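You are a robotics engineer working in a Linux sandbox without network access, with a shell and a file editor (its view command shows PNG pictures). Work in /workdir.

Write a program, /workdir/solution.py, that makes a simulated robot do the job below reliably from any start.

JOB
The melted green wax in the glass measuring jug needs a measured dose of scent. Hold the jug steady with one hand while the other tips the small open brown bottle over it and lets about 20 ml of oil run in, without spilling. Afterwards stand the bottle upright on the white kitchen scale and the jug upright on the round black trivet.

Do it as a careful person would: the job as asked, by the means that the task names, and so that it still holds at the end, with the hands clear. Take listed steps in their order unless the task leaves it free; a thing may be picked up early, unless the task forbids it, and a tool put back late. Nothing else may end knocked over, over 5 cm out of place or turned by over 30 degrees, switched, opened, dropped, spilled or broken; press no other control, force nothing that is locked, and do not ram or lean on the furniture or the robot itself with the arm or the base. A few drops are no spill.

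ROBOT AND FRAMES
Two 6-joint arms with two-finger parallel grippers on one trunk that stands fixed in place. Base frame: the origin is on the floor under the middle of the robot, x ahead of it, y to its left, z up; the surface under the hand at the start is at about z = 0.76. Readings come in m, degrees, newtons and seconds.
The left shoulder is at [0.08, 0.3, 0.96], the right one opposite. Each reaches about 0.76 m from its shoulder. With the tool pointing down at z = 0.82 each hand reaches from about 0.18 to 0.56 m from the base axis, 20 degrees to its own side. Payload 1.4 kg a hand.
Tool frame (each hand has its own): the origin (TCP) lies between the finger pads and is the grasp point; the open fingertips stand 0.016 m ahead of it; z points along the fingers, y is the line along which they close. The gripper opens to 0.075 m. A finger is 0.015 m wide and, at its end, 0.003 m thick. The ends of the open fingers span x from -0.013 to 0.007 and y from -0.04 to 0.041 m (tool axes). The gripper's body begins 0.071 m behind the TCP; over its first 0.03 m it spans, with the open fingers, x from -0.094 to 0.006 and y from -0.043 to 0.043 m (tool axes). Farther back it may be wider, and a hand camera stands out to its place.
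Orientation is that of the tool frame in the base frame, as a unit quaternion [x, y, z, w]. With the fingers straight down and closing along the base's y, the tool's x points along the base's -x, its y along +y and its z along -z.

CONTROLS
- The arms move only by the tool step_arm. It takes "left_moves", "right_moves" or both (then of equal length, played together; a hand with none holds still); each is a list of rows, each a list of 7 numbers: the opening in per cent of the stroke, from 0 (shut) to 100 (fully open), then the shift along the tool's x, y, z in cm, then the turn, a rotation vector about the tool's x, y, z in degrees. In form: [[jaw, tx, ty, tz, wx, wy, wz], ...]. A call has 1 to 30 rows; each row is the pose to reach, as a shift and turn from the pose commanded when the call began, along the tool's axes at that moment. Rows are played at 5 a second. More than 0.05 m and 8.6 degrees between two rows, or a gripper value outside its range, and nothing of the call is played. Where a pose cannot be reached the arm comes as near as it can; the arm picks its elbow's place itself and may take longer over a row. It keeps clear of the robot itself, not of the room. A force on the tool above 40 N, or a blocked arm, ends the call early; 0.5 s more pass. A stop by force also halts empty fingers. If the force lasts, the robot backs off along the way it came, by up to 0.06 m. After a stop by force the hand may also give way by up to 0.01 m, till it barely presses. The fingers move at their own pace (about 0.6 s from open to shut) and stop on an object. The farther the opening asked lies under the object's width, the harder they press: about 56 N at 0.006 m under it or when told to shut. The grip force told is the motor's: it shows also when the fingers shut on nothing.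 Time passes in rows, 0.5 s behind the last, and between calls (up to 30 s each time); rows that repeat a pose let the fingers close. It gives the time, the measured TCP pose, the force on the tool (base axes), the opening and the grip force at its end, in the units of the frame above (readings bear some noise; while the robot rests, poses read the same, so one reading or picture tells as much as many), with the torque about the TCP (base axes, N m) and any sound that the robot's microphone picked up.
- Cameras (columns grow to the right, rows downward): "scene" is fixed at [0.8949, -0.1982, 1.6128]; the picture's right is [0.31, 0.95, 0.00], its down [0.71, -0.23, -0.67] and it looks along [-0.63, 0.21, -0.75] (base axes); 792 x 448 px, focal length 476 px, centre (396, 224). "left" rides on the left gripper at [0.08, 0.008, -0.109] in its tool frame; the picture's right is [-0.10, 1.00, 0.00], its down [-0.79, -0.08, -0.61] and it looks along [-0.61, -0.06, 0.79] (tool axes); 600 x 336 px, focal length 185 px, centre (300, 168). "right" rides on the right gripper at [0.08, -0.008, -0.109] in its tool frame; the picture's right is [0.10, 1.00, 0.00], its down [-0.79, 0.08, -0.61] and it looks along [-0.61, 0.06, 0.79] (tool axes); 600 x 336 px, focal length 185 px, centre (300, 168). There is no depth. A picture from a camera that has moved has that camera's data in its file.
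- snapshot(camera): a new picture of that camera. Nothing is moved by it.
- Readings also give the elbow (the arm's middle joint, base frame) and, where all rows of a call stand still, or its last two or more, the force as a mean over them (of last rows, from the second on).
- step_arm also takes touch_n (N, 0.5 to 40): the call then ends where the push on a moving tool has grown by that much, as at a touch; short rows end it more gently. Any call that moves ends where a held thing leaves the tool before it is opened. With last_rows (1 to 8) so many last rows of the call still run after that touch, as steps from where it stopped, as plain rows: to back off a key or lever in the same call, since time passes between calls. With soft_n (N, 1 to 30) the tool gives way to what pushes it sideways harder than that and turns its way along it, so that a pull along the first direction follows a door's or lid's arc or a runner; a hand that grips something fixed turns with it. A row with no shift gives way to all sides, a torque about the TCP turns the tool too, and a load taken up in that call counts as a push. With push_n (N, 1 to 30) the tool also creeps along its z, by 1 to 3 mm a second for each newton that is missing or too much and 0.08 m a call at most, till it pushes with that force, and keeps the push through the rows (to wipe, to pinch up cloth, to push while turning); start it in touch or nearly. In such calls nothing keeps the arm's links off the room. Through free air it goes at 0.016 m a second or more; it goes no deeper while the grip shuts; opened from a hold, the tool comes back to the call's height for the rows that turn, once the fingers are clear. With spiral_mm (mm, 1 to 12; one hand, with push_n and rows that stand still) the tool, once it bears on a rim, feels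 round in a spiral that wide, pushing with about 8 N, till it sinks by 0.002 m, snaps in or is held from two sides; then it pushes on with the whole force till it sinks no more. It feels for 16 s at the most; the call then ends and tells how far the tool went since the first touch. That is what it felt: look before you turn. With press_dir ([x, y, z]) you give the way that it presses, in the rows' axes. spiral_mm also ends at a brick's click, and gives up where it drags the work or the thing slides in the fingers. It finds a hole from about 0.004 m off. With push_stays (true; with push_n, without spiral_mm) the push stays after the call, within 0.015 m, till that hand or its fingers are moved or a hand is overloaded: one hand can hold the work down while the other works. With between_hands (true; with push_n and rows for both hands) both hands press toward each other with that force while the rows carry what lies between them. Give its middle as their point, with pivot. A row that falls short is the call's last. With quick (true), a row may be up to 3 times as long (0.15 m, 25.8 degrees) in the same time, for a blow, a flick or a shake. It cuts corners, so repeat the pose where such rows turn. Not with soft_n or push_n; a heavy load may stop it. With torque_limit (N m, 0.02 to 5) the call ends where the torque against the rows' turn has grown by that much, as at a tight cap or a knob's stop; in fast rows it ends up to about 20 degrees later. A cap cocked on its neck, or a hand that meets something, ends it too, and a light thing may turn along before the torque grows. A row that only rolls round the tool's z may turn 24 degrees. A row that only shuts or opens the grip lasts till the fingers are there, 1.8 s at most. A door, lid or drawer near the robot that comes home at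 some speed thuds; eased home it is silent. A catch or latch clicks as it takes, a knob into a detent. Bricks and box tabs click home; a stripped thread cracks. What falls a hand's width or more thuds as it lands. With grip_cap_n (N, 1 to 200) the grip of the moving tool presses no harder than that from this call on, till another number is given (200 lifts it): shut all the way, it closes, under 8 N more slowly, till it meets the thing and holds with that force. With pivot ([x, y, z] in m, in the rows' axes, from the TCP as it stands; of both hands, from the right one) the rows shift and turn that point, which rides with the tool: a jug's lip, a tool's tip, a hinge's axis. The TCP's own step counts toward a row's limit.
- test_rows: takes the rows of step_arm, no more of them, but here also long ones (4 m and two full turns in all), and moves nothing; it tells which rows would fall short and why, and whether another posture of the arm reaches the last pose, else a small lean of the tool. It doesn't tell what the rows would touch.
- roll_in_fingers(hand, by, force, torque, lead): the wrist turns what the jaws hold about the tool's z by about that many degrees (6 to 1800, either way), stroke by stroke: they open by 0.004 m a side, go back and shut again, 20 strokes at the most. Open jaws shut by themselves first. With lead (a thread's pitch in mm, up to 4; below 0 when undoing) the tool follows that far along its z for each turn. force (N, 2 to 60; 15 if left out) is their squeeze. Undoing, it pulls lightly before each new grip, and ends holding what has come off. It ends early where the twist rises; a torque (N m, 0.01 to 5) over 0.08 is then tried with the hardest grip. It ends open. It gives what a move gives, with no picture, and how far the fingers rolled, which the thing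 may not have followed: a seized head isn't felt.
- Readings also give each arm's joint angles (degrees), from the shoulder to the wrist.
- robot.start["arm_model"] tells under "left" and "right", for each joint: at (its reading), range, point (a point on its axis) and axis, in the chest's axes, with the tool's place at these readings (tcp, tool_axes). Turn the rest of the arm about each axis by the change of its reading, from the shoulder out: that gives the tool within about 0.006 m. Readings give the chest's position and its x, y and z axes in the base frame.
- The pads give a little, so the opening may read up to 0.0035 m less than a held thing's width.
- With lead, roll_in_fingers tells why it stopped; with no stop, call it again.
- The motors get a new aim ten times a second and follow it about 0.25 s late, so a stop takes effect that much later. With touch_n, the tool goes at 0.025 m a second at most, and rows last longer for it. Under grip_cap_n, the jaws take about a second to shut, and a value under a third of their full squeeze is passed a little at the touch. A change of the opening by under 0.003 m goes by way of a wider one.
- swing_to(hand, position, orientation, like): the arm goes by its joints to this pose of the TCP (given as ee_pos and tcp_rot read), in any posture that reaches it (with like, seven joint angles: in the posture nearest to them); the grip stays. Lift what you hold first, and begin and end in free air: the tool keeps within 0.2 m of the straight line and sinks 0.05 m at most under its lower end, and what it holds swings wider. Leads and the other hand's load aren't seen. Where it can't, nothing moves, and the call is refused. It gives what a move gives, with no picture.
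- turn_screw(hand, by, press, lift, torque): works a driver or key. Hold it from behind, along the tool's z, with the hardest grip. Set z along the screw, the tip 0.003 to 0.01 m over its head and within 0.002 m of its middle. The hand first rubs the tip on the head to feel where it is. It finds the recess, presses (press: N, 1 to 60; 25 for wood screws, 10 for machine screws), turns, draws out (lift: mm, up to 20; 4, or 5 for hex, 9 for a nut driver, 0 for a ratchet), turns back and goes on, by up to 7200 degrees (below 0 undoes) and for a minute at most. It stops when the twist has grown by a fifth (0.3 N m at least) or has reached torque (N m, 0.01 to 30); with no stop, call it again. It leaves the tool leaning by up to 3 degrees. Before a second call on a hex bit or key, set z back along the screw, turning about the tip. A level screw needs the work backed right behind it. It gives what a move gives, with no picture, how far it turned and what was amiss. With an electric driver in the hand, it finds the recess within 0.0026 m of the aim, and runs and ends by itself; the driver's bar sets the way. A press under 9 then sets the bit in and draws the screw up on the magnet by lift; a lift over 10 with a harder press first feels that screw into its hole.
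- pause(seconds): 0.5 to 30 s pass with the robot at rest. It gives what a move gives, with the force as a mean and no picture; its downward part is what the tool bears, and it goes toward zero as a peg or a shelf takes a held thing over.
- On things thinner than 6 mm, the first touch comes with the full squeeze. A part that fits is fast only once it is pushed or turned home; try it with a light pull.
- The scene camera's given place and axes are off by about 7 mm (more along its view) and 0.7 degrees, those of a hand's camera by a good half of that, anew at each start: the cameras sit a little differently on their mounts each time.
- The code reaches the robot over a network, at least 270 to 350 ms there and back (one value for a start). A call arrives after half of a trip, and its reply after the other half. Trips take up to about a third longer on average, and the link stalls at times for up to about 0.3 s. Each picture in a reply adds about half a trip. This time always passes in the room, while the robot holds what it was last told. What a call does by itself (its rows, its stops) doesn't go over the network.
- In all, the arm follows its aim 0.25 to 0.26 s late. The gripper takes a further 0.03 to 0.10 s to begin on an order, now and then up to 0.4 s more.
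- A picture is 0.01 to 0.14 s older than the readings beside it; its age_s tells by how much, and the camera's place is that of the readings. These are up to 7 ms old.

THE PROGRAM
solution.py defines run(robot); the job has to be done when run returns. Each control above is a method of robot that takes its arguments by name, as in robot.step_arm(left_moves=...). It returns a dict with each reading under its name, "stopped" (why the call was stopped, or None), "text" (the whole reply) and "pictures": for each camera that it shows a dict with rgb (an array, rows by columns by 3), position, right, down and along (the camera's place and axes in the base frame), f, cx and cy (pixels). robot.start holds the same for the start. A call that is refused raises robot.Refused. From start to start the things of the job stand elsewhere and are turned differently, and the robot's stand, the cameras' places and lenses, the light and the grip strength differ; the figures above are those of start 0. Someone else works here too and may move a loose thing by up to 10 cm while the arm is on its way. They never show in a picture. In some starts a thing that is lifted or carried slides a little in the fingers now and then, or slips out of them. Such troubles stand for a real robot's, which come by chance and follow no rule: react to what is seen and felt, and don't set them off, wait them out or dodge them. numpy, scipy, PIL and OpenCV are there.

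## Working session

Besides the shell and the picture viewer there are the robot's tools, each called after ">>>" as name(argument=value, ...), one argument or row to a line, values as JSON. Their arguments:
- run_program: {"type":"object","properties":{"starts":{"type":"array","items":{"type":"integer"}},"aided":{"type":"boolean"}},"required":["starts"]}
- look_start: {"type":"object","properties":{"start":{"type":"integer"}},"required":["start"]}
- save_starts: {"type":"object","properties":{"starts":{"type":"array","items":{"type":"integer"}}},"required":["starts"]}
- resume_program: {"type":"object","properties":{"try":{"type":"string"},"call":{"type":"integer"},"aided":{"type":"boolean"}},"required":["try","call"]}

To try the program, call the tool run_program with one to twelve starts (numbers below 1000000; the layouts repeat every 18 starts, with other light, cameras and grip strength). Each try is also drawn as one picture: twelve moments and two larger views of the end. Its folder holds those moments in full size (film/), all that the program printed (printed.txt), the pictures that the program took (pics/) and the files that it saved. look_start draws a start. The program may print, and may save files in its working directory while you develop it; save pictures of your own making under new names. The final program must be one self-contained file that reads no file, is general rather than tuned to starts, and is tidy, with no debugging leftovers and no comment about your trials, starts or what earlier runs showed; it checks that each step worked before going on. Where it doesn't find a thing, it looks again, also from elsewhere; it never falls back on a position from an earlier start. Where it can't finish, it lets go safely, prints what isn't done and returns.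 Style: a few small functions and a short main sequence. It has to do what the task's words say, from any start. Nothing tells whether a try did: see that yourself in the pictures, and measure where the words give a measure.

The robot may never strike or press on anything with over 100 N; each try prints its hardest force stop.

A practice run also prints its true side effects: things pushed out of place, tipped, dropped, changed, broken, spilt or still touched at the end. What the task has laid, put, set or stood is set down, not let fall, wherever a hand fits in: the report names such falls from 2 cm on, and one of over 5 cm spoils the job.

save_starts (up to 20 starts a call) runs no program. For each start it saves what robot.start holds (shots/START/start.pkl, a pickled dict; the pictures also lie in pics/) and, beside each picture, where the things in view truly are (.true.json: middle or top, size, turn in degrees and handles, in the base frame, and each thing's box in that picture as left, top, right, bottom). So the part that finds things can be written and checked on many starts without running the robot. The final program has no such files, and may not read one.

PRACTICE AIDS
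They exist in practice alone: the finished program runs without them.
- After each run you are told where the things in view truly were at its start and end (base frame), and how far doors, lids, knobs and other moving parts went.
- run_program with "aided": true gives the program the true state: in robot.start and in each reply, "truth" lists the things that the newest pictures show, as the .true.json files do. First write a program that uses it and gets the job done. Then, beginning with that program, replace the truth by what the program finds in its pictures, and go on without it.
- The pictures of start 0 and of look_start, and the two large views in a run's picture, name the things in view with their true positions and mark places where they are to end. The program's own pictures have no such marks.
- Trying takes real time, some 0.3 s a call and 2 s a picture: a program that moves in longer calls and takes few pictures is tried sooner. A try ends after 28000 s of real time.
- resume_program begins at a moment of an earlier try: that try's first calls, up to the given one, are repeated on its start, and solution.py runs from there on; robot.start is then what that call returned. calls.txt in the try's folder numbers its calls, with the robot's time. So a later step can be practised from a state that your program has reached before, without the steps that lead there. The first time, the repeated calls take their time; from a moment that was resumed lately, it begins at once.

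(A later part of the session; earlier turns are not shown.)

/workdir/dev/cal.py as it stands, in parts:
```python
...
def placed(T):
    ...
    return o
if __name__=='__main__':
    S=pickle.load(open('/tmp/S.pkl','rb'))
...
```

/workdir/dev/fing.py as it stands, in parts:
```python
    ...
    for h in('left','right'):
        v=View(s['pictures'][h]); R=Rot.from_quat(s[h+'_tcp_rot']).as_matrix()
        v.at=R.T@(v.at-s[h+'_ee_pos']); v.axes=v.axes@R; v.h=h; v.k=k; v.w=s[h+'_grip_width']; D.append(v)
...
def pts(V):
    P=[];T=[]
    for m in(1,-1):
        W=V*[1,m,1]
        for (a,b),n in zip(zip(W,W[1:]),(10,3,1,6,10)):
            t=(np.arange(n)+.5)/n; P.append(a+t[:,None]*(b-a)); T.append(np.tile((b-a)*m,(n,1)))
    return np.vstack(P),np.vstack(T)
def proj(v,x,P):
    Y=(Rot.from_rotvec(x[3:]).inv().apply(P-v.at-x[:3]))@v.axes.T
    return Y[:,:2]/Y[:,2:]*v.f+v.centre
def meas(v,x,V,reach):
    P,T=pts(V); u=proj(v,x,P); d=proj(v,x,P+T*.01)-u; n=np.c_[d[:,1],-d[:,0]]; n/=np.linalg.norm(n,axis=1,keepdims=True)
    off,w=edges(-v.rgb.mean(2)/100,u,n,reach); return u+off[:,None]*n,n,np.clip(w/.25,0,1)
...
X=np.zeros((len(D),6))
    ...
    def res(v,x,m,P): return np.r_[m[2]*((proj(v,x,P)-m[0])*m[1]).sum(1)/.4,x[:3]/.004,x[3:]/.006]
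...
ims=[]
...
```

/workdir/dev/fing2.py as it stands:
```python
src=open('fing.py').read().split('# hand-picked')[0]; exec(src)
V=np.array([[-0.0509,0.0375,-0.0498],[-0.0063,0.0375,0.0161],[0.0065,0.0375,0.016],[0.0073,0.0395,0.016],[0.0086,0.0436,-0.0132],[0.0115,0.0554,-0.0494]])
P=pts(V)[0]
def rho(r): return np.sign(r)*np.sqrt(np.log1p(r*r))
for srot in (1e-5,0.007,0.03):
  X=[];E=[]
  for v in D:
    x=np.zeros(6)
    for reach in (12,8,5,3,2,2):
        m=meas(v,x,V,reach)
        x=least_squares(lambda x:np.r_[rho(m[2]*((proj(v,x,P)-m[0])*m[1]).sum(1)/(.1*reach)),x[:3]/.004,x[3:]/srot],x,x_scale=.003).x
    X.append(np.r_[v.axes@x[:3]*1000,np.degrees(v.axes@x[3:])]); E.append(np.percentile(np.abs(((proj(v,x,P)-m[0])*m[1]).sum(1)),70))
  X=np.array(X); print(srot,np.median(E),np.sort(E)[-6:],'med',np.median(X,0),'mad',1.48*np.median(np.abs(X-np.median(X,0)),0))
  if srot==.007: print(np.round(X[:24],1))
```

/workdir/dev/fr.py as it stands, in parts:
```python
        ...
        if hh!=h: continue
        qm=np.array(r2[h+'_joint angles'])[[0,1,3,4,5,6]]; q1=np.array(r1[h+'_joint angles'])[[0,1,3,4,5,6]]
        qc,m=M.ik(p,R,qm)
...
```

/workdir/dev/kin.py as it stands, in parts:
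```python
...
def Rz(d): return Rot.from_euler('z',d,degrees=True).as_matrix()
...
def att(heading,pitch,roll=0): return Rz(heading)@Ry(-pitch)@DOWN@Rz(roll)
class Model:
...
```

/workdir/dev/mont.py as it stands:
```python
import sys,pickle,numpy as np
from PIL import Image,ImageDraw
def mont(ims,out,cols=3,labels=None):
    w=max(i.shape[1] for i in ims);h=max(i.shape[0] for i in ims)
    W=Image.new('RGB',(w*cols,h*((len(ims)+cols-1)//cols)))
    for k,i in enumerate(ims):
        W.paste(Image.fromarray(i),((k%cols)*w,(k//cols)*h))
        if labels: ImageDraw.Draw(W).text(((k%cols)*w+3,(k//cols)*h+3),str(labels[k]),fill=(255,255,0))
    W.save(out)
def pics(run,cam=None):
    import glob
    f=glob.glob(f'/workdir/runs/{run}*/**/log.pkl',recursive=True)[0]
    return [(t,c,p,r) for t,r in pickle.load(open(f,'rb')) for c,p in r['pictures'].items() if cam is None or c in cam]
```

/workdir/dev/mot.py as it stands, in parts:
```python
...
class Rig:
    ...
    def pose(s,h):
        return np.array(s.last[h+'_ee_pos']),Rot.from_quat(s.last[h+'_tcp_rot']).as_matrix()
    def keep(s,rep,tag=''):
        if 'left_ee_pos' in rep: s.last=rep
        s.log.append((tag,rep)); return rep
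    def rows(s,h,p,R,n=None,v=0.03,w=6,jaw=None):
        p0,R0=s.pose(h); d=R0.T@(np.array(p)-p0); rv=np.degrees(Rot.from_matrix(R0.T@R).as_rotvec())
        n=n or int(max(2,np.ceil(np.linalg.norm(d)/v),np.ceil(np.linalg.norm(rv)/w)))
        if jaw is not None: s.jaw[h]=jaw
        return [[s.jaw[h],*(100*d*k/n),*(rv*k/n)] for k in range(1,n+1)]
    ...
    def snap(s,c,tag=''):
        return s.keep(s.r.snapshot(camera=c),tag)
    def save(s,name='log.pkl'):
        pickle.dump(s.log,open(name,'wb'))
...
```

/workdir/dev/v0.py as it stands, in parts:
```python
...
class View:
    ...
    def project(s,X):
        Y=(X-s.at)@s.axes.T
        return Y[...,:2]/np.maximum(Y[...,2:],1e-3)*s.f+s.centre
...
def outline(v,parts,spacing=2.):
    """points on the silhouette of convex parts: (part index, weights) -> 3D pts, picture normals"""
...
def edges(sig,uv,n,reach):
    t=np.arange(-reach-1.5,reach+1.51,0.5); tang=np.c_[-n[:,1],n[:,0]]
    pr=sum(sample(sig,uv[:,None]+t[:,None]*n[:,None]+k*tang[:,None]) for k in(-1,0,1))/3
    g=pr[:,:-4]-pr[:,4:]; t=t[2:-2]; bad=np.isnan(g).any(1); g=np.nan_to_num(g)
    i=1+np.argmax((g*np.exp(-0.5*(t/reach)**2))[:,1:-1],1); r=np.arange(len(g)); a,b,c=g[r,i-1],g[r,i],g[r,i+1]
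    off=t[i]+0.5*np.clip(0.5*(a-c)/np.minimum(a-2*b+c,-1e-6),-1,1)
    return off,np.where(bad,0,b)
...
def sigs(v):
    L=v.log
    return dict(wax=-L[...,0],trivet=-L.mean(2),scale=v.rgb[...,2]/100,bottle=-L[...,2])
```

```bash
cd /workdir/dev
cat > an.py <<'E'
from v0 import *
from mont import *
from kin import *
from cal import placed
np.set_printoptions(precision=1,suppress=True,linewidth=200)
FV=np.array([[-.0509,.0381,-.0498],[-.0063,.0381,.0161],[.0065,.0381,.016],[.0073,.0401,.016],[.0086,.0442,-.0132],[.0115,.056,-.0494]])
src=open('/workdir/dev/fing.py').read(); exec(src[src.index('def pts'):src.index('# hand-picked')])
def rho(r): return np.sign(r)*np.sqrt(np.log1p(r*r))
def toolview(p,r,h):
    v=View(p); R=Rot.from_quat(r[h+'_tcp_rot']).as_matrix(); v.at=R.T@(v.at-r[h+'_ee_pos']); v.axes=v.axes@R; return v
def mount(vs):
    P=pts(FV)[0]; x=np.zeros(6)
    for reach in (12,8,5,3,2,2):
        M=[meas(v,x,FV,reach) for v in vs]
        x=least_squares(lambda x:np.r_[np.concatenate([rho(m[2]*((proj(v,x,P)-m[0])*m[1]).sum(1)/(.1*reach)) for v,m in zip(vs,M)])/len(vs)**.5,x[:3]/.004,x[3:]/.007],x,x_scale=.003).x
    return x
def free(uv): return (uv[...,1]<138)|(uv[...,0]<140)|(uv[...,0]>470)|((uv[...,0]>265)&(uv[...,0]<335)&(uv[...,1]<225))
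def truepose(v,objs,tcp):
    S=sigs(v); S['scale']=v.rgb[...,2]/150
    O=[]
    for n,(c,R,parts) in objs.items():
        W=[X@R.T+c for X in parts]
        if ((np.vstack(W)-v.at)@v.axes[2]).min()<0.02: continue
        O.append((n,W))
    def mv(P,x): return Rot.from_rotvec(-x[3:]).apply(P-tcp-x[:3])+tcp
    out=[(n,*outline(v,W,4.)) for n,W in O]
    G={n:[cv2.Sobel(cv2.GaussianBlur(S[n],(0,0),2.5),cv2.CV_32F,a,b)/8 for a,b in((1,0),(0,1))] for n,W in O}
    rng=np.random.default_rng(0); sd=np.r_[[.007]*3,[.05]*3]; mu=np.zeros(6); C=np.diag(sd**2)
    for it in range(6):
        H=rng.multivariate_normal(mu,C,3000); Rm=Rot.from_rotvec(-H[:,3:]).as_matrix(); sc=0
        for n,P,nn in out:
            uv=v.project(np.einsum('hij,hpj->hpi',Rm,P[None]-tcp-H[:,None,:3])+tcp).astype(np.float32)
            g=-sum(cv2.remap(G[n][k],uv[...,0],uv[...,1],1)*nn[:,k] for k in(0,1))
            sc=sc+(np.clip(g/.08,-.3,1)*free(uv)).sum(1)/len(P)**.5
        sc=sc-.03*((H/sd)**2).sum(1); top=H[np.argsort(-sc)[:40]]; mu=top[:10].mean(0); C=np.cov(top.T)*1.2
    x=mu
    for reach in (5,3,2,2):
        D=[]
        for n,W in O:
            P,nn=outline(v,[mv(X,x) for X in W]); u=v.project(P); off,w=edges(S[n],u,nn,reach)
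            D.append((Rot.from_rotvec(x[3:]).apply(P-tcp)+tcp+x[:3],u+off[:,None]*nn,nn,np.clip(w/.4,0,1)*free(u)))
        P,u,nn,w=[np.concatenate(a) for a in zip(*D)]
        s=least_squares(lambda x:np.r_[rho(w*((v.project(mv(P,x))-u)*nn).sum(1)/(.3*reach))*.4,x/sd/2],x,x_scale=.003); x=s.x
    return x,np.sqrt(np.diag(np.linalg.inv(s.jac.T@s.jac))),v.project(mv(P,x))[w>0],[n for (n,_),d in zip(O,D) if (d[3]>.3).sum()>10]
if __name__=='__main__':
  for run in sys.argv[1:]:
    A=pics(run,['left','right']); ims=[]; res=[]
    for h in('left','right'):
        B=[a for a in A if a[1]==h]; m=mount([toolview(p,r,h) for t,c,p,r in B]); print(run,h,'mount',m[:3]*1000,np.degrees(m[3:]))
        T={t['name']:t for a in A for t in a[3]['truth'] if 'centre' in t}
        for t,c,p,r in B:
            v=View(p); R=Rot.from_quat(r[h+'_tcp_rot']).as_matrix(); tcp=np.array(r[h+'_ee_pos'])
            v.at=v.at+R@m[:3]; v.axes=v.axes@Rot.from_rotvec(R@m[3:]).as_matrix().T
            x,sd,uv,seen=truepose(v,placed(T.values()),tcp)
            print('%5s'%t,'pos',x[:3]*1000,'rot',np.degrees(x[3:]),'tool',np.degrees(R.T@x[3:]),'sd',sd[:3].max().round(4),np.degrees(sd[3:]).max().round(1),[s[0] for s in seen],np.array(r[h+'_joint angles'])[[0,1,3,4,5,6]].round())
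            res.append((h,t,x,sd,r[h+'_joint angles'],tcp,R))
            im=p['rgb'].copy()
            for a in uv: cv2.circle(im,tuple(np.round(a).astype(int).tolist()),0,(0,255,255),-1)
            ims.append(im[:240])
    mont(ims,f'/tmp/{run}.png',3); pickle.dump(res,open(f'/tmp/{run}.pkl','wb'))
E
time python an.py 007_start9 007_start15
```

```text
007_start9 left mount [ 5.5 -2.7 -3.5] [-0.3  0.1 -0. ]
start pos [-6.5 -1.6  3.6] rot [ 2.2 -3.1  2.3] tool [-2.2 -3.1 -2.3] sd 0.0017 0.3 ['b', 's', 't'] [-0. 26. 92. 61. 90. -0.]
   L0 pos [ 3.  -1.4 -1.3] rot [ 0.2 -2.4  0.8] tool [-0.8 -2.3 -0.7] sd 0.0013 0.3 ['w', 'b', 's', 't'] [11. 20. 78. 71. 90.  1.]
   L1 pos [-6.2  4.9 -0.1] rot [-2.  -4.4  1.4] tool [-1.8 -4.6 -1.3] sd 0.0016 0.5 ['w', 'b', 's', 't'] [ 15.  40.  59.  73.  87. -28.]
   L2 pos [-1.3 -5.2 -0.4] rot [ 1.3 -3.8  1.4] tool [-0.2 -4.  -1.4] sd 0.0014 0.7 ['w', 'b', 's', 't'] [14. 40. 60. 72. 94. 33.]
   L3 pos [-4.  10.9 -7.3] rot [-0.5 -0.7  1.1] tool [ 1.   0.6 -0.6] sd 0.0049 1.8 ['w'] [-19.  31.  98.  53.  55.  85.]
   L4 pos [-15.6 -14.   14.9] rot [ 7.1 -3.9  2.8] tool [ 3.4 -7.8 -0.8] sd 0.0044 1.2 ['s', 't'] [13. 25. 95. 59. 55. 91.]
007_start9 right mount [ 2.4 -1.1 -8.7] [ 0.7 -0.6 -0.2]
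start pos [-6.9  0.7 -7.3] rot [ 1.1 -5.8 -0.7] tool [-1.1 -5.8  0.7] sd 0.001 0.2 ['w', 'b', 's', 't'] [-0. 27. 92. 60. 90. -0.]
   R0 pos [-8.1 12.3 -4.7] rot [ 2.7 -4.9 -0.2] tool [-0.7 -5.6  0.4] sd 0.0014 0.3 ['b', 's', 't'] [22. 17. 80. 69. 91.  2.]
   R1 pos [10.4 23.7 -0.1] rot [ 5.3 -2.6 -1.1] tool [-1.8 -5.3  2.1] sd 0.0045 1.2 ['w', 'b'] [38. 58. 24. 72. 91.  0.]
   R2 pos [-37.7  -6.6   9.5] rot [  9.4 -10.3  -2.2] tool [  1.4 -13.9   1.8] sd 0.0019 1.1 ['w', 'b'] [ 39.  32. 111. -20.  90.   0.]
   R3 pos [-10.5   8.4   3.3] rot [ 3.7 -2.5 -0.1] tool [ 3.3 -1.4  2.7] sd 0.0029 1.0 ['w', 'b', 's', 't'] [ 53.  16. 109.  21. 126. -70.]
   R4 pos [-8.4 -6.1 -5.7] rot [ 5.9 -7.1  1.8] tool [-4.  -8.1  2.8] sd 0.0037 0.7 ['w', 'b'] [ 14.  14. 129. -18.  93.   1.]
007_start15 left mount [-5.3  2.8  4.3] [-0.3 -0.  -0. ]
start pos [7.9 1.5 8.4] rot [-4.7  4.8  5.1] tool [ 4.6  4.9 -5.1] sd 0.0072 0.7 ['w', 'b', 't'] [-46.  26.  93.  60.  90. -46.]
   L0 pos [-5.6 -4.2  4.5] rot [-2.3  2.8  4.3] tool [ 1.7  2.4 -4.8] sd 0.0018 0.4 ['w', 'b', 's', 't'] [11. 19. 78. 70. 90.  1.]
   L1 pos [-2.4 -0.9 -1.5] rot [-3.1  2.4  4.1] tool [ 3.2  0.8 -4.5] sd 0.0009 0.3 ['w', 'b', 's', 't'] [ -2.  32.  73.  68.  87. -28.]
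   L2 pos [-2.2 -0.1 -1. ] rot [-3.1  0.1  0. ] tool [ 2.3  2.  -0.4] sd 0.0042 5.7 ['w'] [-4. 33. 72. 68. 94. 33.]
   L3 pos [6.2 6.9 5.1] rot [-2.7 -0.4  2.8] tool [ 1.   2.6 -2.7] sd 0.0087 4.5 ['w'] [-38.  34.  93.  60.  56.  75.]
   L4 pos [14.5 -6.9 20.4] rot [2.8 7.  4.3] tool [-3.6 -1.4 -7.7] sd 0.0027 0.6 ['b', 's', 't'] [ 6. 24. 96. 63. 55. 84.]
007_start15 right mount [ 0.4 -0.7 -1.4] [ 0.3 -0.  -0.4]
start pos [-0.5 -0.4  1. ] rot [-1.1  2.7 -0.5] tool [1.1 2.7 0.5] sd 0.0011 0.2 ['b', 's', 't'] [-0. 27. 93. 60. 90. -0.]
   R0 pos [-2.1 -1.7 -3.1] rot [-2.8  2.4 -0.7] tool [1.9 3.3 0.2] sd 0.0011 0.3 ['w', 'b', 's', 't'] [23. 18. 78. 70. 91.  2.]
   R1 pos [ 2.5 -3.8 -6.3] rot [-3.1  3.1 -0.7] tool [ 1.6  4.2 -0.1] sd 0.0011 0.3 ['w', 'b', 's', 't'] [26. 29. 74. 51. 90.  0.]
   R2 pos [ -1.   -6.1 -11.7] rot [-1.7  2.1 -1.2] tool [1.3 2.7 0.2] sd 0.001 0.4 ['w', 'b', 't'] [ 26.  21. 131. -28.  90.  -0.]
   R3 pos [ -2.2 -10.3 -11.6] rot [-2.8 -0.8 -0.1] tool [ 0.   2.1 -2. ] sd 0.0027 0.8 ['b', 's', 't'] [ 57.  22.  98.  27. 128. -65.]
   R4 pos [ -2.1  -8.1 -12.1] rot [0.3 1.8 0.1] tool [-0.5  1.7  0.5] sd 0.0098 4.1 ['b'] [ 14.  14. 128. -18.  94.   1.]
real	1m20.988s
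user	1m19.327s
sys	0m4.254s
```

View /tmp/007_start9.png

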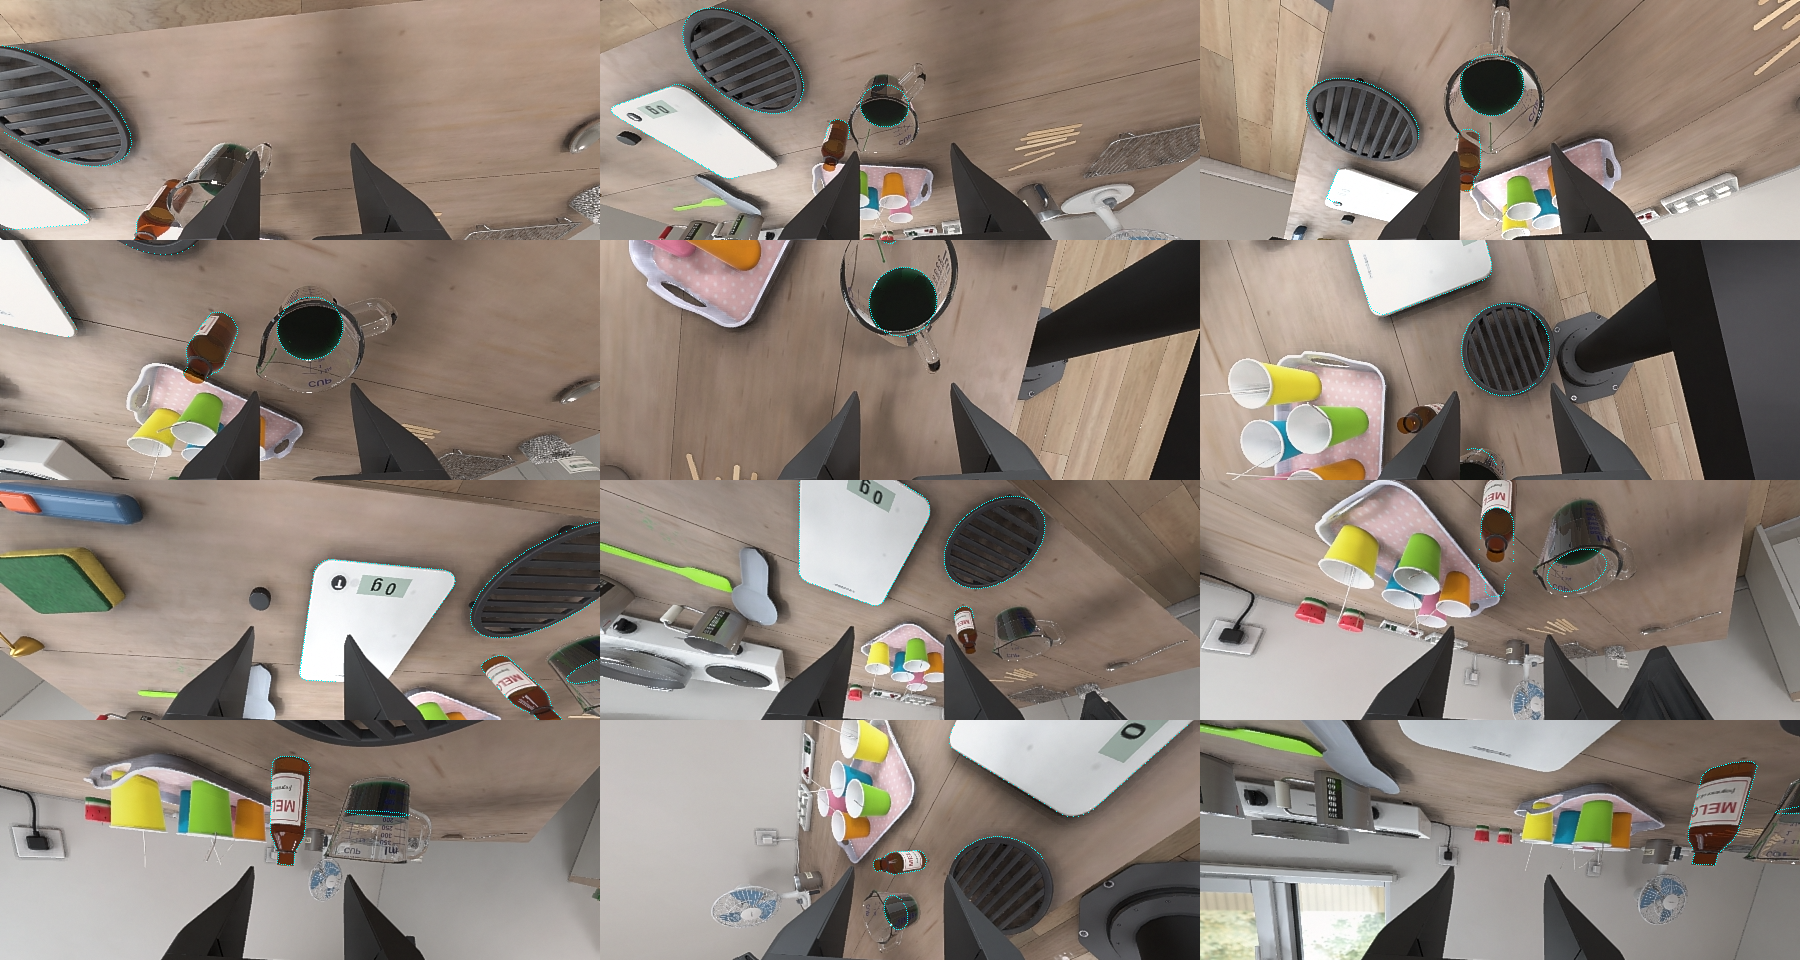

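```bash
cd /workdir; cp solution.py dev/collect1.py; cat > solution.py <<'E'
import sys; sys.path.insert(0,'/workdir/dev')
from mot import *
def run(robot):
    g=Rig(robot); g.keep(robot.start,'start'); M={h:Model(robot.start,h) for h in('left','right')}
    def go(h,p,R,tag=None):
        rep=g.keep(robot.step_arm(**{h+'_moves':g.rows(h,p,R,v=0.04,w=8)}),'mv')
        if rep['stopped']: print(tag,rep['stopped'])
        if tag: g.keep({**rep,**robot.snapshot(camera=h)},tag)
    try:
        for h in('left','right'):
            p,R=g.pose(h); go(h,p+[0,0,0.07],R)
        go('left',np.array([0.33,0.36,0.99]),att(0,0))
        rep=g.snap('scene','S0'); T={t['name']:t for t in robot.start['truth']+rep['truth'] if 'centre' in t}
        pos=lambda n:np.array([*T[n]['centre'][:2],0.76])
        V=pos('trivet'); S=pos('kitchen scale'); C=(V+S)/2
        for k,(a,d,z) in enumerate([(0,0,.22),(15,.03,.22),(30,.05,.2),(45,.06,.16),(55,.08,.14),(45,.06,.16),(30,.05,.2),(15,.03,.22)]):
            h=20 if k<5 else 45
            go('right',C-d*Rz(h)[:,0]+[0,0,z],att(h,a),f'R{k}')
        for k,th in enumerate((0,30,60,80,95)):
            go('right',V+[0.0,-0.07,0.22],Rot.from_rotvec(np.cross([0,0,1],Rz(130)[:,0])*np.radians(th)).as_matrix()@att(85,55),f'P{th}')
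        go('right',np.array([0.3,-0.42,1.0]),att(0,0))
        for k,(az,a,dy) in enumerate([(-30,0,.05),(0,0,0),(-60,10,0),(40,-10,0),(80,-10,-.05),(80,-25,0),(80,-35,.03),(100,-35,.03),(80,-35,.1)]):
            go('left',V+[0,dy,.22],att(az,a),f'L{k}')
    finally:
        g.save()
E
```

```text
(no output)
```

>>> run_program(
  starts=[9,15],
  aided=true,
)

```text
start 9: the program ran to its end; ended at 57 s after 49 calls; force stops 0; side effects: none; picture: runs/008_start9/film.png
truly, at the start (base frame, m): glass measuring jug middle [0.473, 0.207, 0.809], turned -54.0 degrees; fragrance oil bottle middle [0.528, 0.076, 0.816], turned 5.0 degrees; kitchen scale pan top [0.498, -0.2, 0.778], turned -90.0 degrees; trivet top [0.384, 0.005, 0.778], turned 94.0 degrees; kitchen scale tare button middle [0.394, -0.255, 0.779], slid to -0.0 (shut 0.0, open 0.002); lid middle [0.43, -0.35, 0.768], turned -90.0 degrees; kitchen scale middle [0.48, -0.2, 0.769], turned -90.0 degrees; candle lighter middle [0.345, -0.57, 0.774], turned -90.0 degrees; lighter button middle [0.345, -0.543, 0.79], slid to -0.0 (shut 0.0, open 0.004); sponge middle [0.425, -0.58, 0.776]; trivet middle [0.384, 0.005, 0.769], turned 94.0 degrees; spoon rest middle [0.675, -0.37, 0.774], turned -6.0 degrees; craft stick middle [0.67, 0.535, 0.761], turned -92.0 degrees; silicone spatula middle [0.69, -0.525, 0.764], turned -90.0 degrees; craft stick middle [0.682, 0.524, 0.761], turned -91.0 degrees; candle wick middle [0.668, 0.034, 0.828]
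truly, at the end (base frame, m): glass measuring jug middle [0.473, 0.207, 0.809], turned -54.0 degrees; fragrance oil bottle middle [0.528, 0.076, 0.816], turned 5.0 degrees; kitchen scale pan top [0.498, -0.2, 0.778], turned -90.0 degrees; trivet top [0.384, 0.005, 0.778], turned 94.0 degrees; trivet middle [0.384, 0.005, 0.769], turned 94.0 degrees; lighter button middle [0.345, -0.543, 0.79], slid to -0.0 (shut 0.0, open 0.004); candle lighter middle [0.345, -0.57, 0.774], turned -90.0 degrees; lid middle [0.43, -0.35, 0.768], turned -90.0 degrees; kitchen scale tare button middle [0.394, -0.255, 0.779], slid to -0.0 (shut 0.0, open 0.002); sponge middle [0.425, -0.58, 0.776]; candle wick middle [0.668, 0.034, 0.828]; wicked paper cup middle [0.696, 0.042, 0.804], turned -50.0 degrees; kitchen scale middle [0.48, -0.2, 0.769], turned -90.0 degrees; candle wick middle [0.748, 0.106, 0.836]; candle snuffer middle [0.458, -0.72, 0.775], turned 174.0 degrees; wicked paper cup middle [0.737, 0.134, 0.804], turned -10.0 degrees
truly, parts that move: kitchen scale tare button slides from 0 (shut) to 2 (open) mm: -0 at the start, -0 to -0 on the way, -0 at the end; lighter button slides from 0 (shut) to 4 (open) mm: -0 at the start, -0 to -0 on the way, -0 at the end

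start 15: the program ran to its end; ended at 58 s after 49 calls; force stops 0; side effects: none; picture: runs/008_start15/film.png
truly, at the start (base frame, m): glass measuring jug middle [0.483, 0.333, 0.809], turned -132.0 degrees; fragrance oil bottle middle [0.531, -0.067, 0.816], turned 122.0 degrees; kitchen scale pan top [0.498, -0.2, 0.778], turned -90.0 degrees; trivet top [0.383, 0.05, 0.778], turned -177.0 degrees; kitchen scale tare button middle [0.394, -0.255, 0.779], slid to -0.0 (shut 0.0, open 0.002); lid middle [0.43, -0.35, 0.768], turned -90.0 degrees; kitchen scale middle [0.48, -0.2, 0.769], turned -90.0 degrees; spoon middle [0.42, 0.72, 0.769], turned 5.0 degrees; candle lighter middle [0.345, -0.57, 0.774], turned -90.0 degrees; lighter button middle [0.345, -0.543, 0.79], slid to -0.0 (shut 0.0, open 0.004); sponge middle [0.425, -0.58, 0.776]; spoon rest middle [0.675, -0.37, 0.774], turned -6.0 degrees; trivet middle [0.383, 0.05, 0.769], turned -177.0 degrees; silicone spatula middle [0.69, -0.525, 0.764], turned -90.0 degrees; craft stick middle [0.67, 0.535, 0.761], turned -92.0 degrees; craft stick middle [0.682, 0.524, 0.761], turned -91.0 degrees
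truly, at the end (base frame, m): glass measuring jug middle [0.483, 0.333, 0.809], turned -132.0 degrees; fragrance oil bottle middle [0.531, -0.067, 0.816], turned 122.0 degrees; kitchen scale pan top [0.498, -0.2, 0.778], turned -90.0 degrees; trivet top [0.383, 0.05, 0.778], turned -177.0 degrees; trivet middle [0.383, 0.05, 0.769], turned -177.0 degrees; lighter button middle [0.345, -0.543, 0.79], slid to -0.0 (shut 0.0, open 0.004); candle lighter middle [0.345, -0.57, 0.774], turned -90.0 degrees; lid middle [0.43, -0.35, 0.768], turned -90.0 degrees; kitchen scale tare button middle [0.394, -0.255, 0.779], slid to -0.0 (shut 0.0, open 0.002); sponge middle [0.425, -0.58, 0.776]; candle wick middle [0.668, 0.034, 0.828]; kitchen scale middle [0.48, -0.2, 0.769], turned -90.0 degrees; wicked paper cup middle [0.696, 0.042, 0.804], turned -50.0 degrees; candle wick middle [0.748, 0.106, 0.836]; wicked paper cup middle [0.737, 0.134, 0.804], turned -10.0 degrees; candle snuffer middle [0.458, -0.72, 0.775], turned 174.0 degrees
truly, parts that move: kitchen scale tare button slides from 0 (shut) to 2 (open) mm: -0 at the start, -0 to -0 on the way, -0 at the end; lighter button slides from 0 (shut) to 4 (open) mm: -0 at the start, -0 to -0 on the way, -0 at the end
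```

```bash
cd /workdir/dev; cat > an2.py <<'E'
from an import *
def dense(X):  # scale: add points along the straight sides
    return X
SC=np.vstack([SCALE[0]]+[np.c_[np.linspace(-.067,.067,8),np.full(8,b*.11),np.full(8,z)] for b in(1,-1) for z in(.009,.018)]+[np.c_[np.full(8,a*.085),np.linspace(-.092,.092,8),np.full(8,z)] for a in(1,-1) for z in(.009,.018)])
def edgepts(v,W,sig,reach):
    W=[X[(X-v.at)@v.axes[2]>0.02] for X in W]
    if min(len(X) for X in W)<8: return None
    Ps=[]
    P,nn=outline(v,W); u=v.project(P); k=(u[:,0]>-50)&(u[:,0]<650)&(u[:,1]>-50)&(u[:,1]<390)
    if k.sum()<8: return None
    P,u,nn=P[k],u[k],nn[k]; off,w=edges(sig,u,nn,reach)
    return P,u+off[:,None]*nn,nn,np.clip(w/.4,0,1)*free(u)
def refine(v,objs,tcp,x,reaches=(12,8,5,3,2,2)):
    S=sigs(v); S['scale']=v.rgb[...,2]/150; x0=x.copy(); sd=np.r_[[.01]*3,[.04]*3]
    def mv(P,x): return Rot.from_rotvec(-x[3:]).apply(P-tcp-x[:3])+tcp
    for reach in reaches:
        D=[];seen=[]
        for n,(c,R,parts) in objs.items():
            if n=='wax': continue
            e=edgepts(v,[mv(X@R.T+c,x) for X in ([SC] if n=='scale' else parts)],S[n],reach)
            if e is not None and (e[3]>.3).sum()>8: D.append((Rot.from_rotvec(x[3:]).apply(e[0]-tcp)+tcp+x[:3],*e[1:])); seen.append(n[0])
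        if not D: return x,np.ones(6),np.zeros((0,2)),[],9
        P,u,nn,w=[np.concatenate(a) for a in zip(*D)]
        s=least_squares(lambda x:np.r_[rho(w*((v.project(mv(P,x))-u)*nn).sum(1)/(.3*reach))*.4,(x-x0)/sd/2],x,x_scale=.003); x=s.x
    e=np.abs(((v.project(mv(P,x))-u)*nn).sum(1))[w>.3]
    return x,np.sqrt(np.diag(np.linalg.inv(s.jac.T@s.jac))),v.project(mv(P,x))[w>0],seen,np.percentile(e,70)
if __name__=='__main__':
  for run in sys.argv[1:]:
    A=pics(run,['left','right']); ims=[]; res=[]; old=pickle.load(open('/tmp/007_'+run[4:]+'.pkl','rb'))
    for h in('left','right'):
        B=[a for a in A if a[1]==h]; m=mount([toolview(p,r,h) for t,c,p,r in B]); print(run,h,'mount',m[:3]*1000,np.degrees(m[3:]))
        T={t['name']:t for a in A for t in a[3]['truth'] if 'centre' in t}
        o=[a for a in old if a[0]==h][1]; xt=np.r_[o[6].T@o[2][:3],o[6].T@o[2][3:]]; M=Model(A[0][3],h)
        for t,c,p,r in B:
            v=View(p); R=Rot.from_quat(r[h+'_tcp_rot']).as_matrix(); tcp=np.array(r[h+'_ee_pos'])
            v.at=v.at+R@m[:3]; v.axes=v.axes@Rot.from_rotvec(R@m[3:]).as_matrix().T
            x,sd,uv,seen,e=refine(v,placed(T.values()),tcp,np.r_[R@xt[:3],R@xt[3:]])
            if e<.6 and sd[3:].max()<.012: xt=np.r_[R.T@x[:3],R.T@x[3:]]
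            print('%5s'%t,'pos',x[:3]*1000,'rot',np.degrees(x[3:]),'tool',R.T@x[:3]*1000,np.degrees(R.T@x[3:]),'sd',(1000*sd[:3].max()).round(1),np.degrees(sd[3:]).max().round(1),''.join(seen),round(e,2))
            res.append((h,t,x,sd,r[h+'_joint angles'],tcp,R,e))
            im=p['rgb'].copy()
            for a in uv: cv2.circle(im,tuple(np.round(a).astype(int).tolist()),0,(0,255,255),-1)
            ims.append(im[:200])
        G=[a for a in res if a[0]==h and a[7]<.6 and a[3][3:].max()<.015]; Js=[]
        for a in G:
            P,Q,pt,ax=M.fk(np.array(a[4])[[0,1,3,4,5,6]],True); Js.append(np.vstack([np.cross(ax,P-pt).T,ax.T]))
        W=np.array([300]*3+[100]*3); dq=np.linalg.lstsq(np.vstack([J*W[:,None] for J in Js]),np.concatenate([a[2]*W for a in G]),rcond=None)[0]
        print('joint offsets',np.degrees(dq))
        for a,J in zip(G,Js): e=a[2]-J@dq; print('   ',a[1],e[:3]*1000,np.degrees(e[3:]))
    mont(ims,f'/tmp/{run}.png',4); pickle.dump(res,open(f'/tmp/{run}.pkl','wb'))
E
time python an2.py 008_start9 008_start15
```

```text
008_start9 left mount [ 5.4 -2.7 -2.8] [-0.1  0.1  0.1]
start pos [-6.5 -1.   4.5] rot [ 2.4 -3.2  2.4] tool [ 6.6 -1.  -4.4] [-2.4 -3.2 -2.5] sd 1.7 0.3 bst 0.41
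   L0 pos [  5.1 -15.8  15.8] rot [ 3.1 -0.2  1.8] tool [-12.2 -11.7 -15.5] [-2.9  1.2 -1.8] sd 5.7 1.2 bst 0.98
   L1 pos [  9.9 -15.6  14.7] rot [3.1 0.6 1.6] tool [-15.6 -10.2 -14.4] [-2.6  1.8 -1.6] sd 5.2 1.2 bst 0.95
   L2 pos [-4.6 -8.4 -1.3] rot [ 0.  -3.5  1.6] tool [-4.5 -8.3  2.1] [-3.3 -1.8 -1. ] sd 1.9 0.5 bst 0.68
   L3 pos [ -7.  -16.9  -3.5] rot [ 2.1 -4.3  2.1] tool [ -5.3 -17.1   4.9] [-4.6 -2.  -1.4] sd 2.0 0.5 bst 0.6
   L4 pos [ -7.  -14.3  -4.7] rot [ 1.6 -4.5  1.9] tool [ -1.5 -15.4   5.9] [-4.  -3.  -1.3] sd 2.0 0.6 bst 0.63
   L5 pos [ -4.4 -15.7  -5.5] rot [ 2.4 -4.   1.3] tool [ -1.4 -15.5   7.3] [-3.8 -2.8 -0.8] sd 2.5 0.7 bst 0.5
   L6 pos [-5.   1.9 -6.2] rot [ 0.8 -2.4  1. ] tool [-4.3  5.2  4.6] [ 2.4 -1.2  0.5] sd 3.2 0.9 st 0.39
   L7 pos [-10.3  -4.1  -3.4] rot [ 2.8 -3.7  2.1] tool [ 1.2 10.3  5.1] [ 4.3 -2.7  0.5] sd 4.4 1.1 st 0.59
   L8 pos [ 4.4 -3.6 28.7] rot [5.9 0.2 0.6] tool [ 18.5  -5.1 -22. ] [-0.6 -5.8 -1.1] sd 6.7 1.6 st 0.99
joint offsets [ 2.8 -2.5  4.3 -4.2  4.1  4.4]
    start [-4.  7.  9.] [-1.8 -0.9  0.8]
    L3 [-1.6 -4.2 -3.1] [ 0.9 -0.4 -0. ]
    L5 [ 0.4 -3.  -3.8] [ 0.9 -0.1 -0.7]
008_start9 right mount [ 6.9 -1.4 -2. ] [ 0.4  0.1 -0.1]
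start pos [-1.9  0.1  0.7] rot [ 0.8 -6.5 -0.7] tool [ 1.9  0.1 -0.7] [-0.8 -6.6  0.7] sd 1.0 0.2 bst 0.47
   R0 pos [-3.6 12.2 -1.3] rot [ 2.4 -5.6 -0.4] tool [ 0.4 12.7  1.3] [-0.8 -6.   0.4] sd 1.4 0.4 st 0.2
   R1 pos [-5.2 14.2  3.3] rot [ 3.1 -5.  -0. ] tool [-0.9 15.1 -3.3] [-1.1 -5.8  0.3] sd 1.5 0.4 bst 0.16
   R2 pos [-6.3 12.6 11.4] rot [ 3.4 -4.8  0.4] tool [ -4.3  14.  -10.7] [-1.5 -5.7  0.5] sd 2.1 0.5 bst 0.22
   R3 pos [-9.  10.  17.3] rot [ 3.5 -4.7  0.7] tool [ -8.7  12.6 -15.7] [-1.8 -5.5  0.7] sd 1.6 0.4 bst 0.36
   R4 pos [-11.9   8.7  20. ] rot [ 3.6 -4.6  0.9] tool [-11.6  12.1 -18.3] [-1.8 -5.6  1. ] sd 1.3 0.3 bst 0.48
   R5 pos [-9.5  7.4 17.1] rot [ 2.6 -5.5  0.6] tool [-11.2  11.8 -13.1] [ 1.1 -5.7 -1.8] sd 1.5 0.3 bst 0.36
   R6 pos [-6.  10.2 11.1] rot [ 2.9 -5.3  0.2] tool [-8.1 11.5 -8.1] [ 1.4 -5.8 -1. ] sd 2.0 0.4 bst 0.29
   R7 pos [-6.6 13.3  4.3] rot [ 3.1 -5.4 -0.3] tool [-5.7 14.  -3. ] [ 1.7 -6.  -0.2] sd 1.9 0.4 bst 0.21
   P0 pos [-21.3   2.2   8.4] rot [ 4.2 -6.4 -1.2] tool [-6.8 21.5 -4.6] [ 4.4 -4.8 -4.2] sd 10.2 2.2 bt 0.52
  P30 pos [-14.7  11.   13.5] rot [ 3.8 -4.8  0.1] tool [-18.8   9.1  -8.9] [ 4.7 -3.7 -1.5] sd 2.8 0.7 bt 0.35
  P60 pos [-19.   16.6   9.2] rot [ 4.  -3.8  0.2] tool [-21.7   5.9 -14.7] [ 4.8 -2.6  1.3] sd 3.1 0.9 bst 0.34
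  P80 pos [-22.  12.   4.] rot [ 5.1 -3.5  0.5] tool [-15.7   6.7 -18.7] [ 4.6 -2.3  3.4] sd 3.9 0.9 bst 0.43
  P95 pos [-22.2  10.    3.8] rot [ 4.9 -2.6  0.6] tool [-10.9   3.4 -21.8] [ 3.4 -1.6  4. ] sd 1.6 0.3 bst 0.17
joint offsets [ 1.7 -5.1  5.5 -6.4  0.1  1.5]
    start [ -5.4 -11.   -3.5] [ 0.9 -0.6 -1. ]
    R0 [-5.4 -2.2 -9.9] [ 0.3 -0.1 -0.7]
    R1 [-2.6  1.  -5.6] [ 0.   0.1 -0.3]
    R2 [-0.6  1.7  2.6] [-0.3  0.1 -0.1]
    R3 [-0.4  1.4  7. ] [-0.7 -0.   0.1]
    R4 [-1.6  2.3  8.8] [-0.9 -0.2  0.1]
    R5 [-1.1 -1.9  7.4] [-0.1 -0.6 -0.1]
    R6 [-0.7 -0.7  2.6] [ 0.1 -0.4 -0.3]
    R7 [-4.   0.2 -5. ] [ 0.2 -0.4 -0.6]
    P30 [-5.3  2.2  2.4] [ 0.2 -0.7 -0.5]
    P95 [-9.   9.9 -5.8] [-1.4  0.7 -0.3]
008_start15 left mount [-6.3  3.1  4.1] [-0.1 -0.1 -0. ]
start pos [-2.2  2.3  0.6] rot [-2.1 -3.   6. ] tool [ 2.2  2.4 -0.6] [ 2.  -2.9 -6.1] sd 18.5 2.8 t 1.61
   L0 pos [ 3.5  8.  -2.3] rot [-2.1  4.8  4.5] tool [1.  8.7 2.3] [ 4.1  3.2 -4.5] sd 5.2 1.3 bt 0.42
   L1 pos [-1.3  4.7 -2.9] rot [-1.   3.2  4.2] tool [2.8 4.1 2.8] [ 1.9  2.7 -4.2] sd 5.5 1.5 st 0.16
   L2 pos [-7.9  6.5 -5.3] rot [-0.2  3.   4. ] tool [10.4 -3.5  3.7] [ 2.   1.3 -4.4] sd 2.0 0.5 bst 0.31
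   L3 pos [-0.9  3.9 -1.7] rot [-0.7  3.8  3.8] tool [1.6 3.8 1.4] [ 1.4  3.2 -4.1] sd 3.6 0.9 bst 0.22
   L4 pos [ 1.8 11.2 16.9] rot [-1.1  3.8  3.3] tool [ -8.4   0.3 -18.5] [-3.   1.7 -3.8] sd 6.3 1.6 bt 1.07
   L5 pos [-0.1 -0.1 -1.1] rot [0.6 3.3 4.9] tool [-0.4  0.1  1. ] [-1.  -0.1 -5.9] sd 1.6 0.4 bst 0.79
   L6 pos [-5.6 -0.9 13.8] rot [1.4 3.5 5. ] tool [  9.5   5.3 -10.3] [-0.2 -0.8 -6.3] sd 1.7 0.4 bst 1.37
   L7 pos [-3.7 -2.3 17.6] rot [2.4 3.5 4.2] tool [ 11.6   4.1 -13.2] [-0.2 -2.8 -5.3] sd 2.2 0.5 bst 1.45
   L8 pos [ -3.  -10.2  12. ] rot [1.5 2.1 5.4] tool [15.5  1.1 -3.8] [ 1.2 -1.2 -5.7] sd 1.9 0.4 bst 0.68
joint offsets [-1.  -0.5  2.   0.5 -1.5  3.3]
    L2 [0. 0. 0.] [-0. -0. -0.]
008_start15 right mount [ 0.2  0.4 -1.9] [ 0.3 -0.  -0.1]
start pos [ -3.2  -3.6 -13.8] rot [ 0.6 -0.5  0.1] tool [ 3.3 -3.7 13.7] [-0.6 -0.5 -0.1] sd 1.3 0.2 bst 0.38
   R0 pos [  0.5 -11.3   0.4] rot [-0.7  1.8  0.3] tool [  2.3 -11.1  -0.7] [ 0.2  1.9 -0.3] sd 1.8 0.5 bst 0.8
   R1 pos [ -1.8 -12.6   0.4] rot [-1.6  1.9  0.2] tool [  5.9 -11.3  -1.5] [ 0.8  2.4 -0.4] sd 1.3 0.4 bst 0.69
   R2 pos [ 1.3 -7.1 -8.1] rot [-3.1  2.  -0.5] tool [ 5.1 -7.1  6.4] [ 2.2  2.9 -0.7] sd 1.4 0.3 bst 0.26
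   R3 pos [  3.1  -8.  -10.7] rot [-2.9  2.  -0.6] tool [ 7.4 -8.6  7.7] [ 1.9  2.9 -1. ] sd 1.0 0.2 bst 0.34
   R4 pos [  4.2  -8.2 -12.4] rot [-2.9  1.9 -0.7] tool [ 9.4 -9.2  8.1] [ 1.8  2.7 -1.3] sd 0.8 0.2 bst 0.41
   R5 pos [ -0.7  -3.7 -10.4] rot [-2.5  2.5 -0.7] tool [ 9.6 -2.   5. ] [0.4 3.5 0.5] sd 1.8 0.4 bst 0.41
   R6 pos [-1.1 -5.  -7.2] rot [-2.9  2.3 -0.7] tool [ 7.3 -2.8  4.1] [0.7 3.6 0.4] sd 1.5 0.4 bst 0.21
   R7 pos [-1.8 -5.1 -4.9] rot [-3.1  1.8 -0.5] tool [ 6.  -2.3  3.4] [1.  3.5 0.2] sd 2.3 0.6 bst 0.15
   P0 pos [ -1.8  -3.8 -13.1] rot [-2.6  2.7 -0.5] tool [12.9  1.3  4.6] [-1.   2.9  2.3] sd 11.0 4.4 t 0.08
  P30 pos [ -0.3  -7.8 -12.6] rot [-3.6  2.4 -1.5] tool [13.   4.6  5.6] [-1.9  3.9  1.3] sd 6.3 4.3 t 0.13
  P60 pos [  2.1  -7.6 -10.3] rot [-4.1  1.1 -0.5] tool [8.5 6.1 7.6] [-2.1  3.2 -1.8] sd 2.8 0.8 bst 0.45
  P80 pos [  5.3 -12.4  -1.9] rot [-2.5  1.4  0.1] tool [12.5  2.5  4.8] [-2.   1.  -1.9] sd 3.1 0.8 bst 0.79
  P95 pos [ 4.5 -6.7 -5.9] rot [-3.8  0.4 -0. ] tool [3.8 5.3 7.7] [-1.1  1.8 -3.3] sd 1.9 0.4 bst 0.56
joint offsets [-0.5  1.9 -0.9  1.8  0.9 -0.7]
    start [ 2.   2.6 -7.6] [ 1.5 -3.4 -0.1]
    R2 [0.4 0.2 1.3] [-0.5  0.2 -0.2]
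    R3 [ 2.1 -0.8 -0.5] [-0.2  0.3 -0. ]
    R4 [ 2.9 -1.3 -2.3] [-0.1  0.3  0.1]
    R5 [-1.5  3.   0.4] [-0.3  0.6 -0.1]
    R6 [-1.6  2.   2.5] [-0.6  0.4 -0.4]
    R7 [-2.3  2.4  4.5] [-0.8 -0.1 -0.4]
    P60 [-1.2 -1.7 -0.9] [-0.9  0.2 -0.1]
    P95 [ 1.3 -2.9  1.3] [-0.3 -0.3  0.5]
real	0m30.661s
user	0m29.743s
sys	0m0.569s
```

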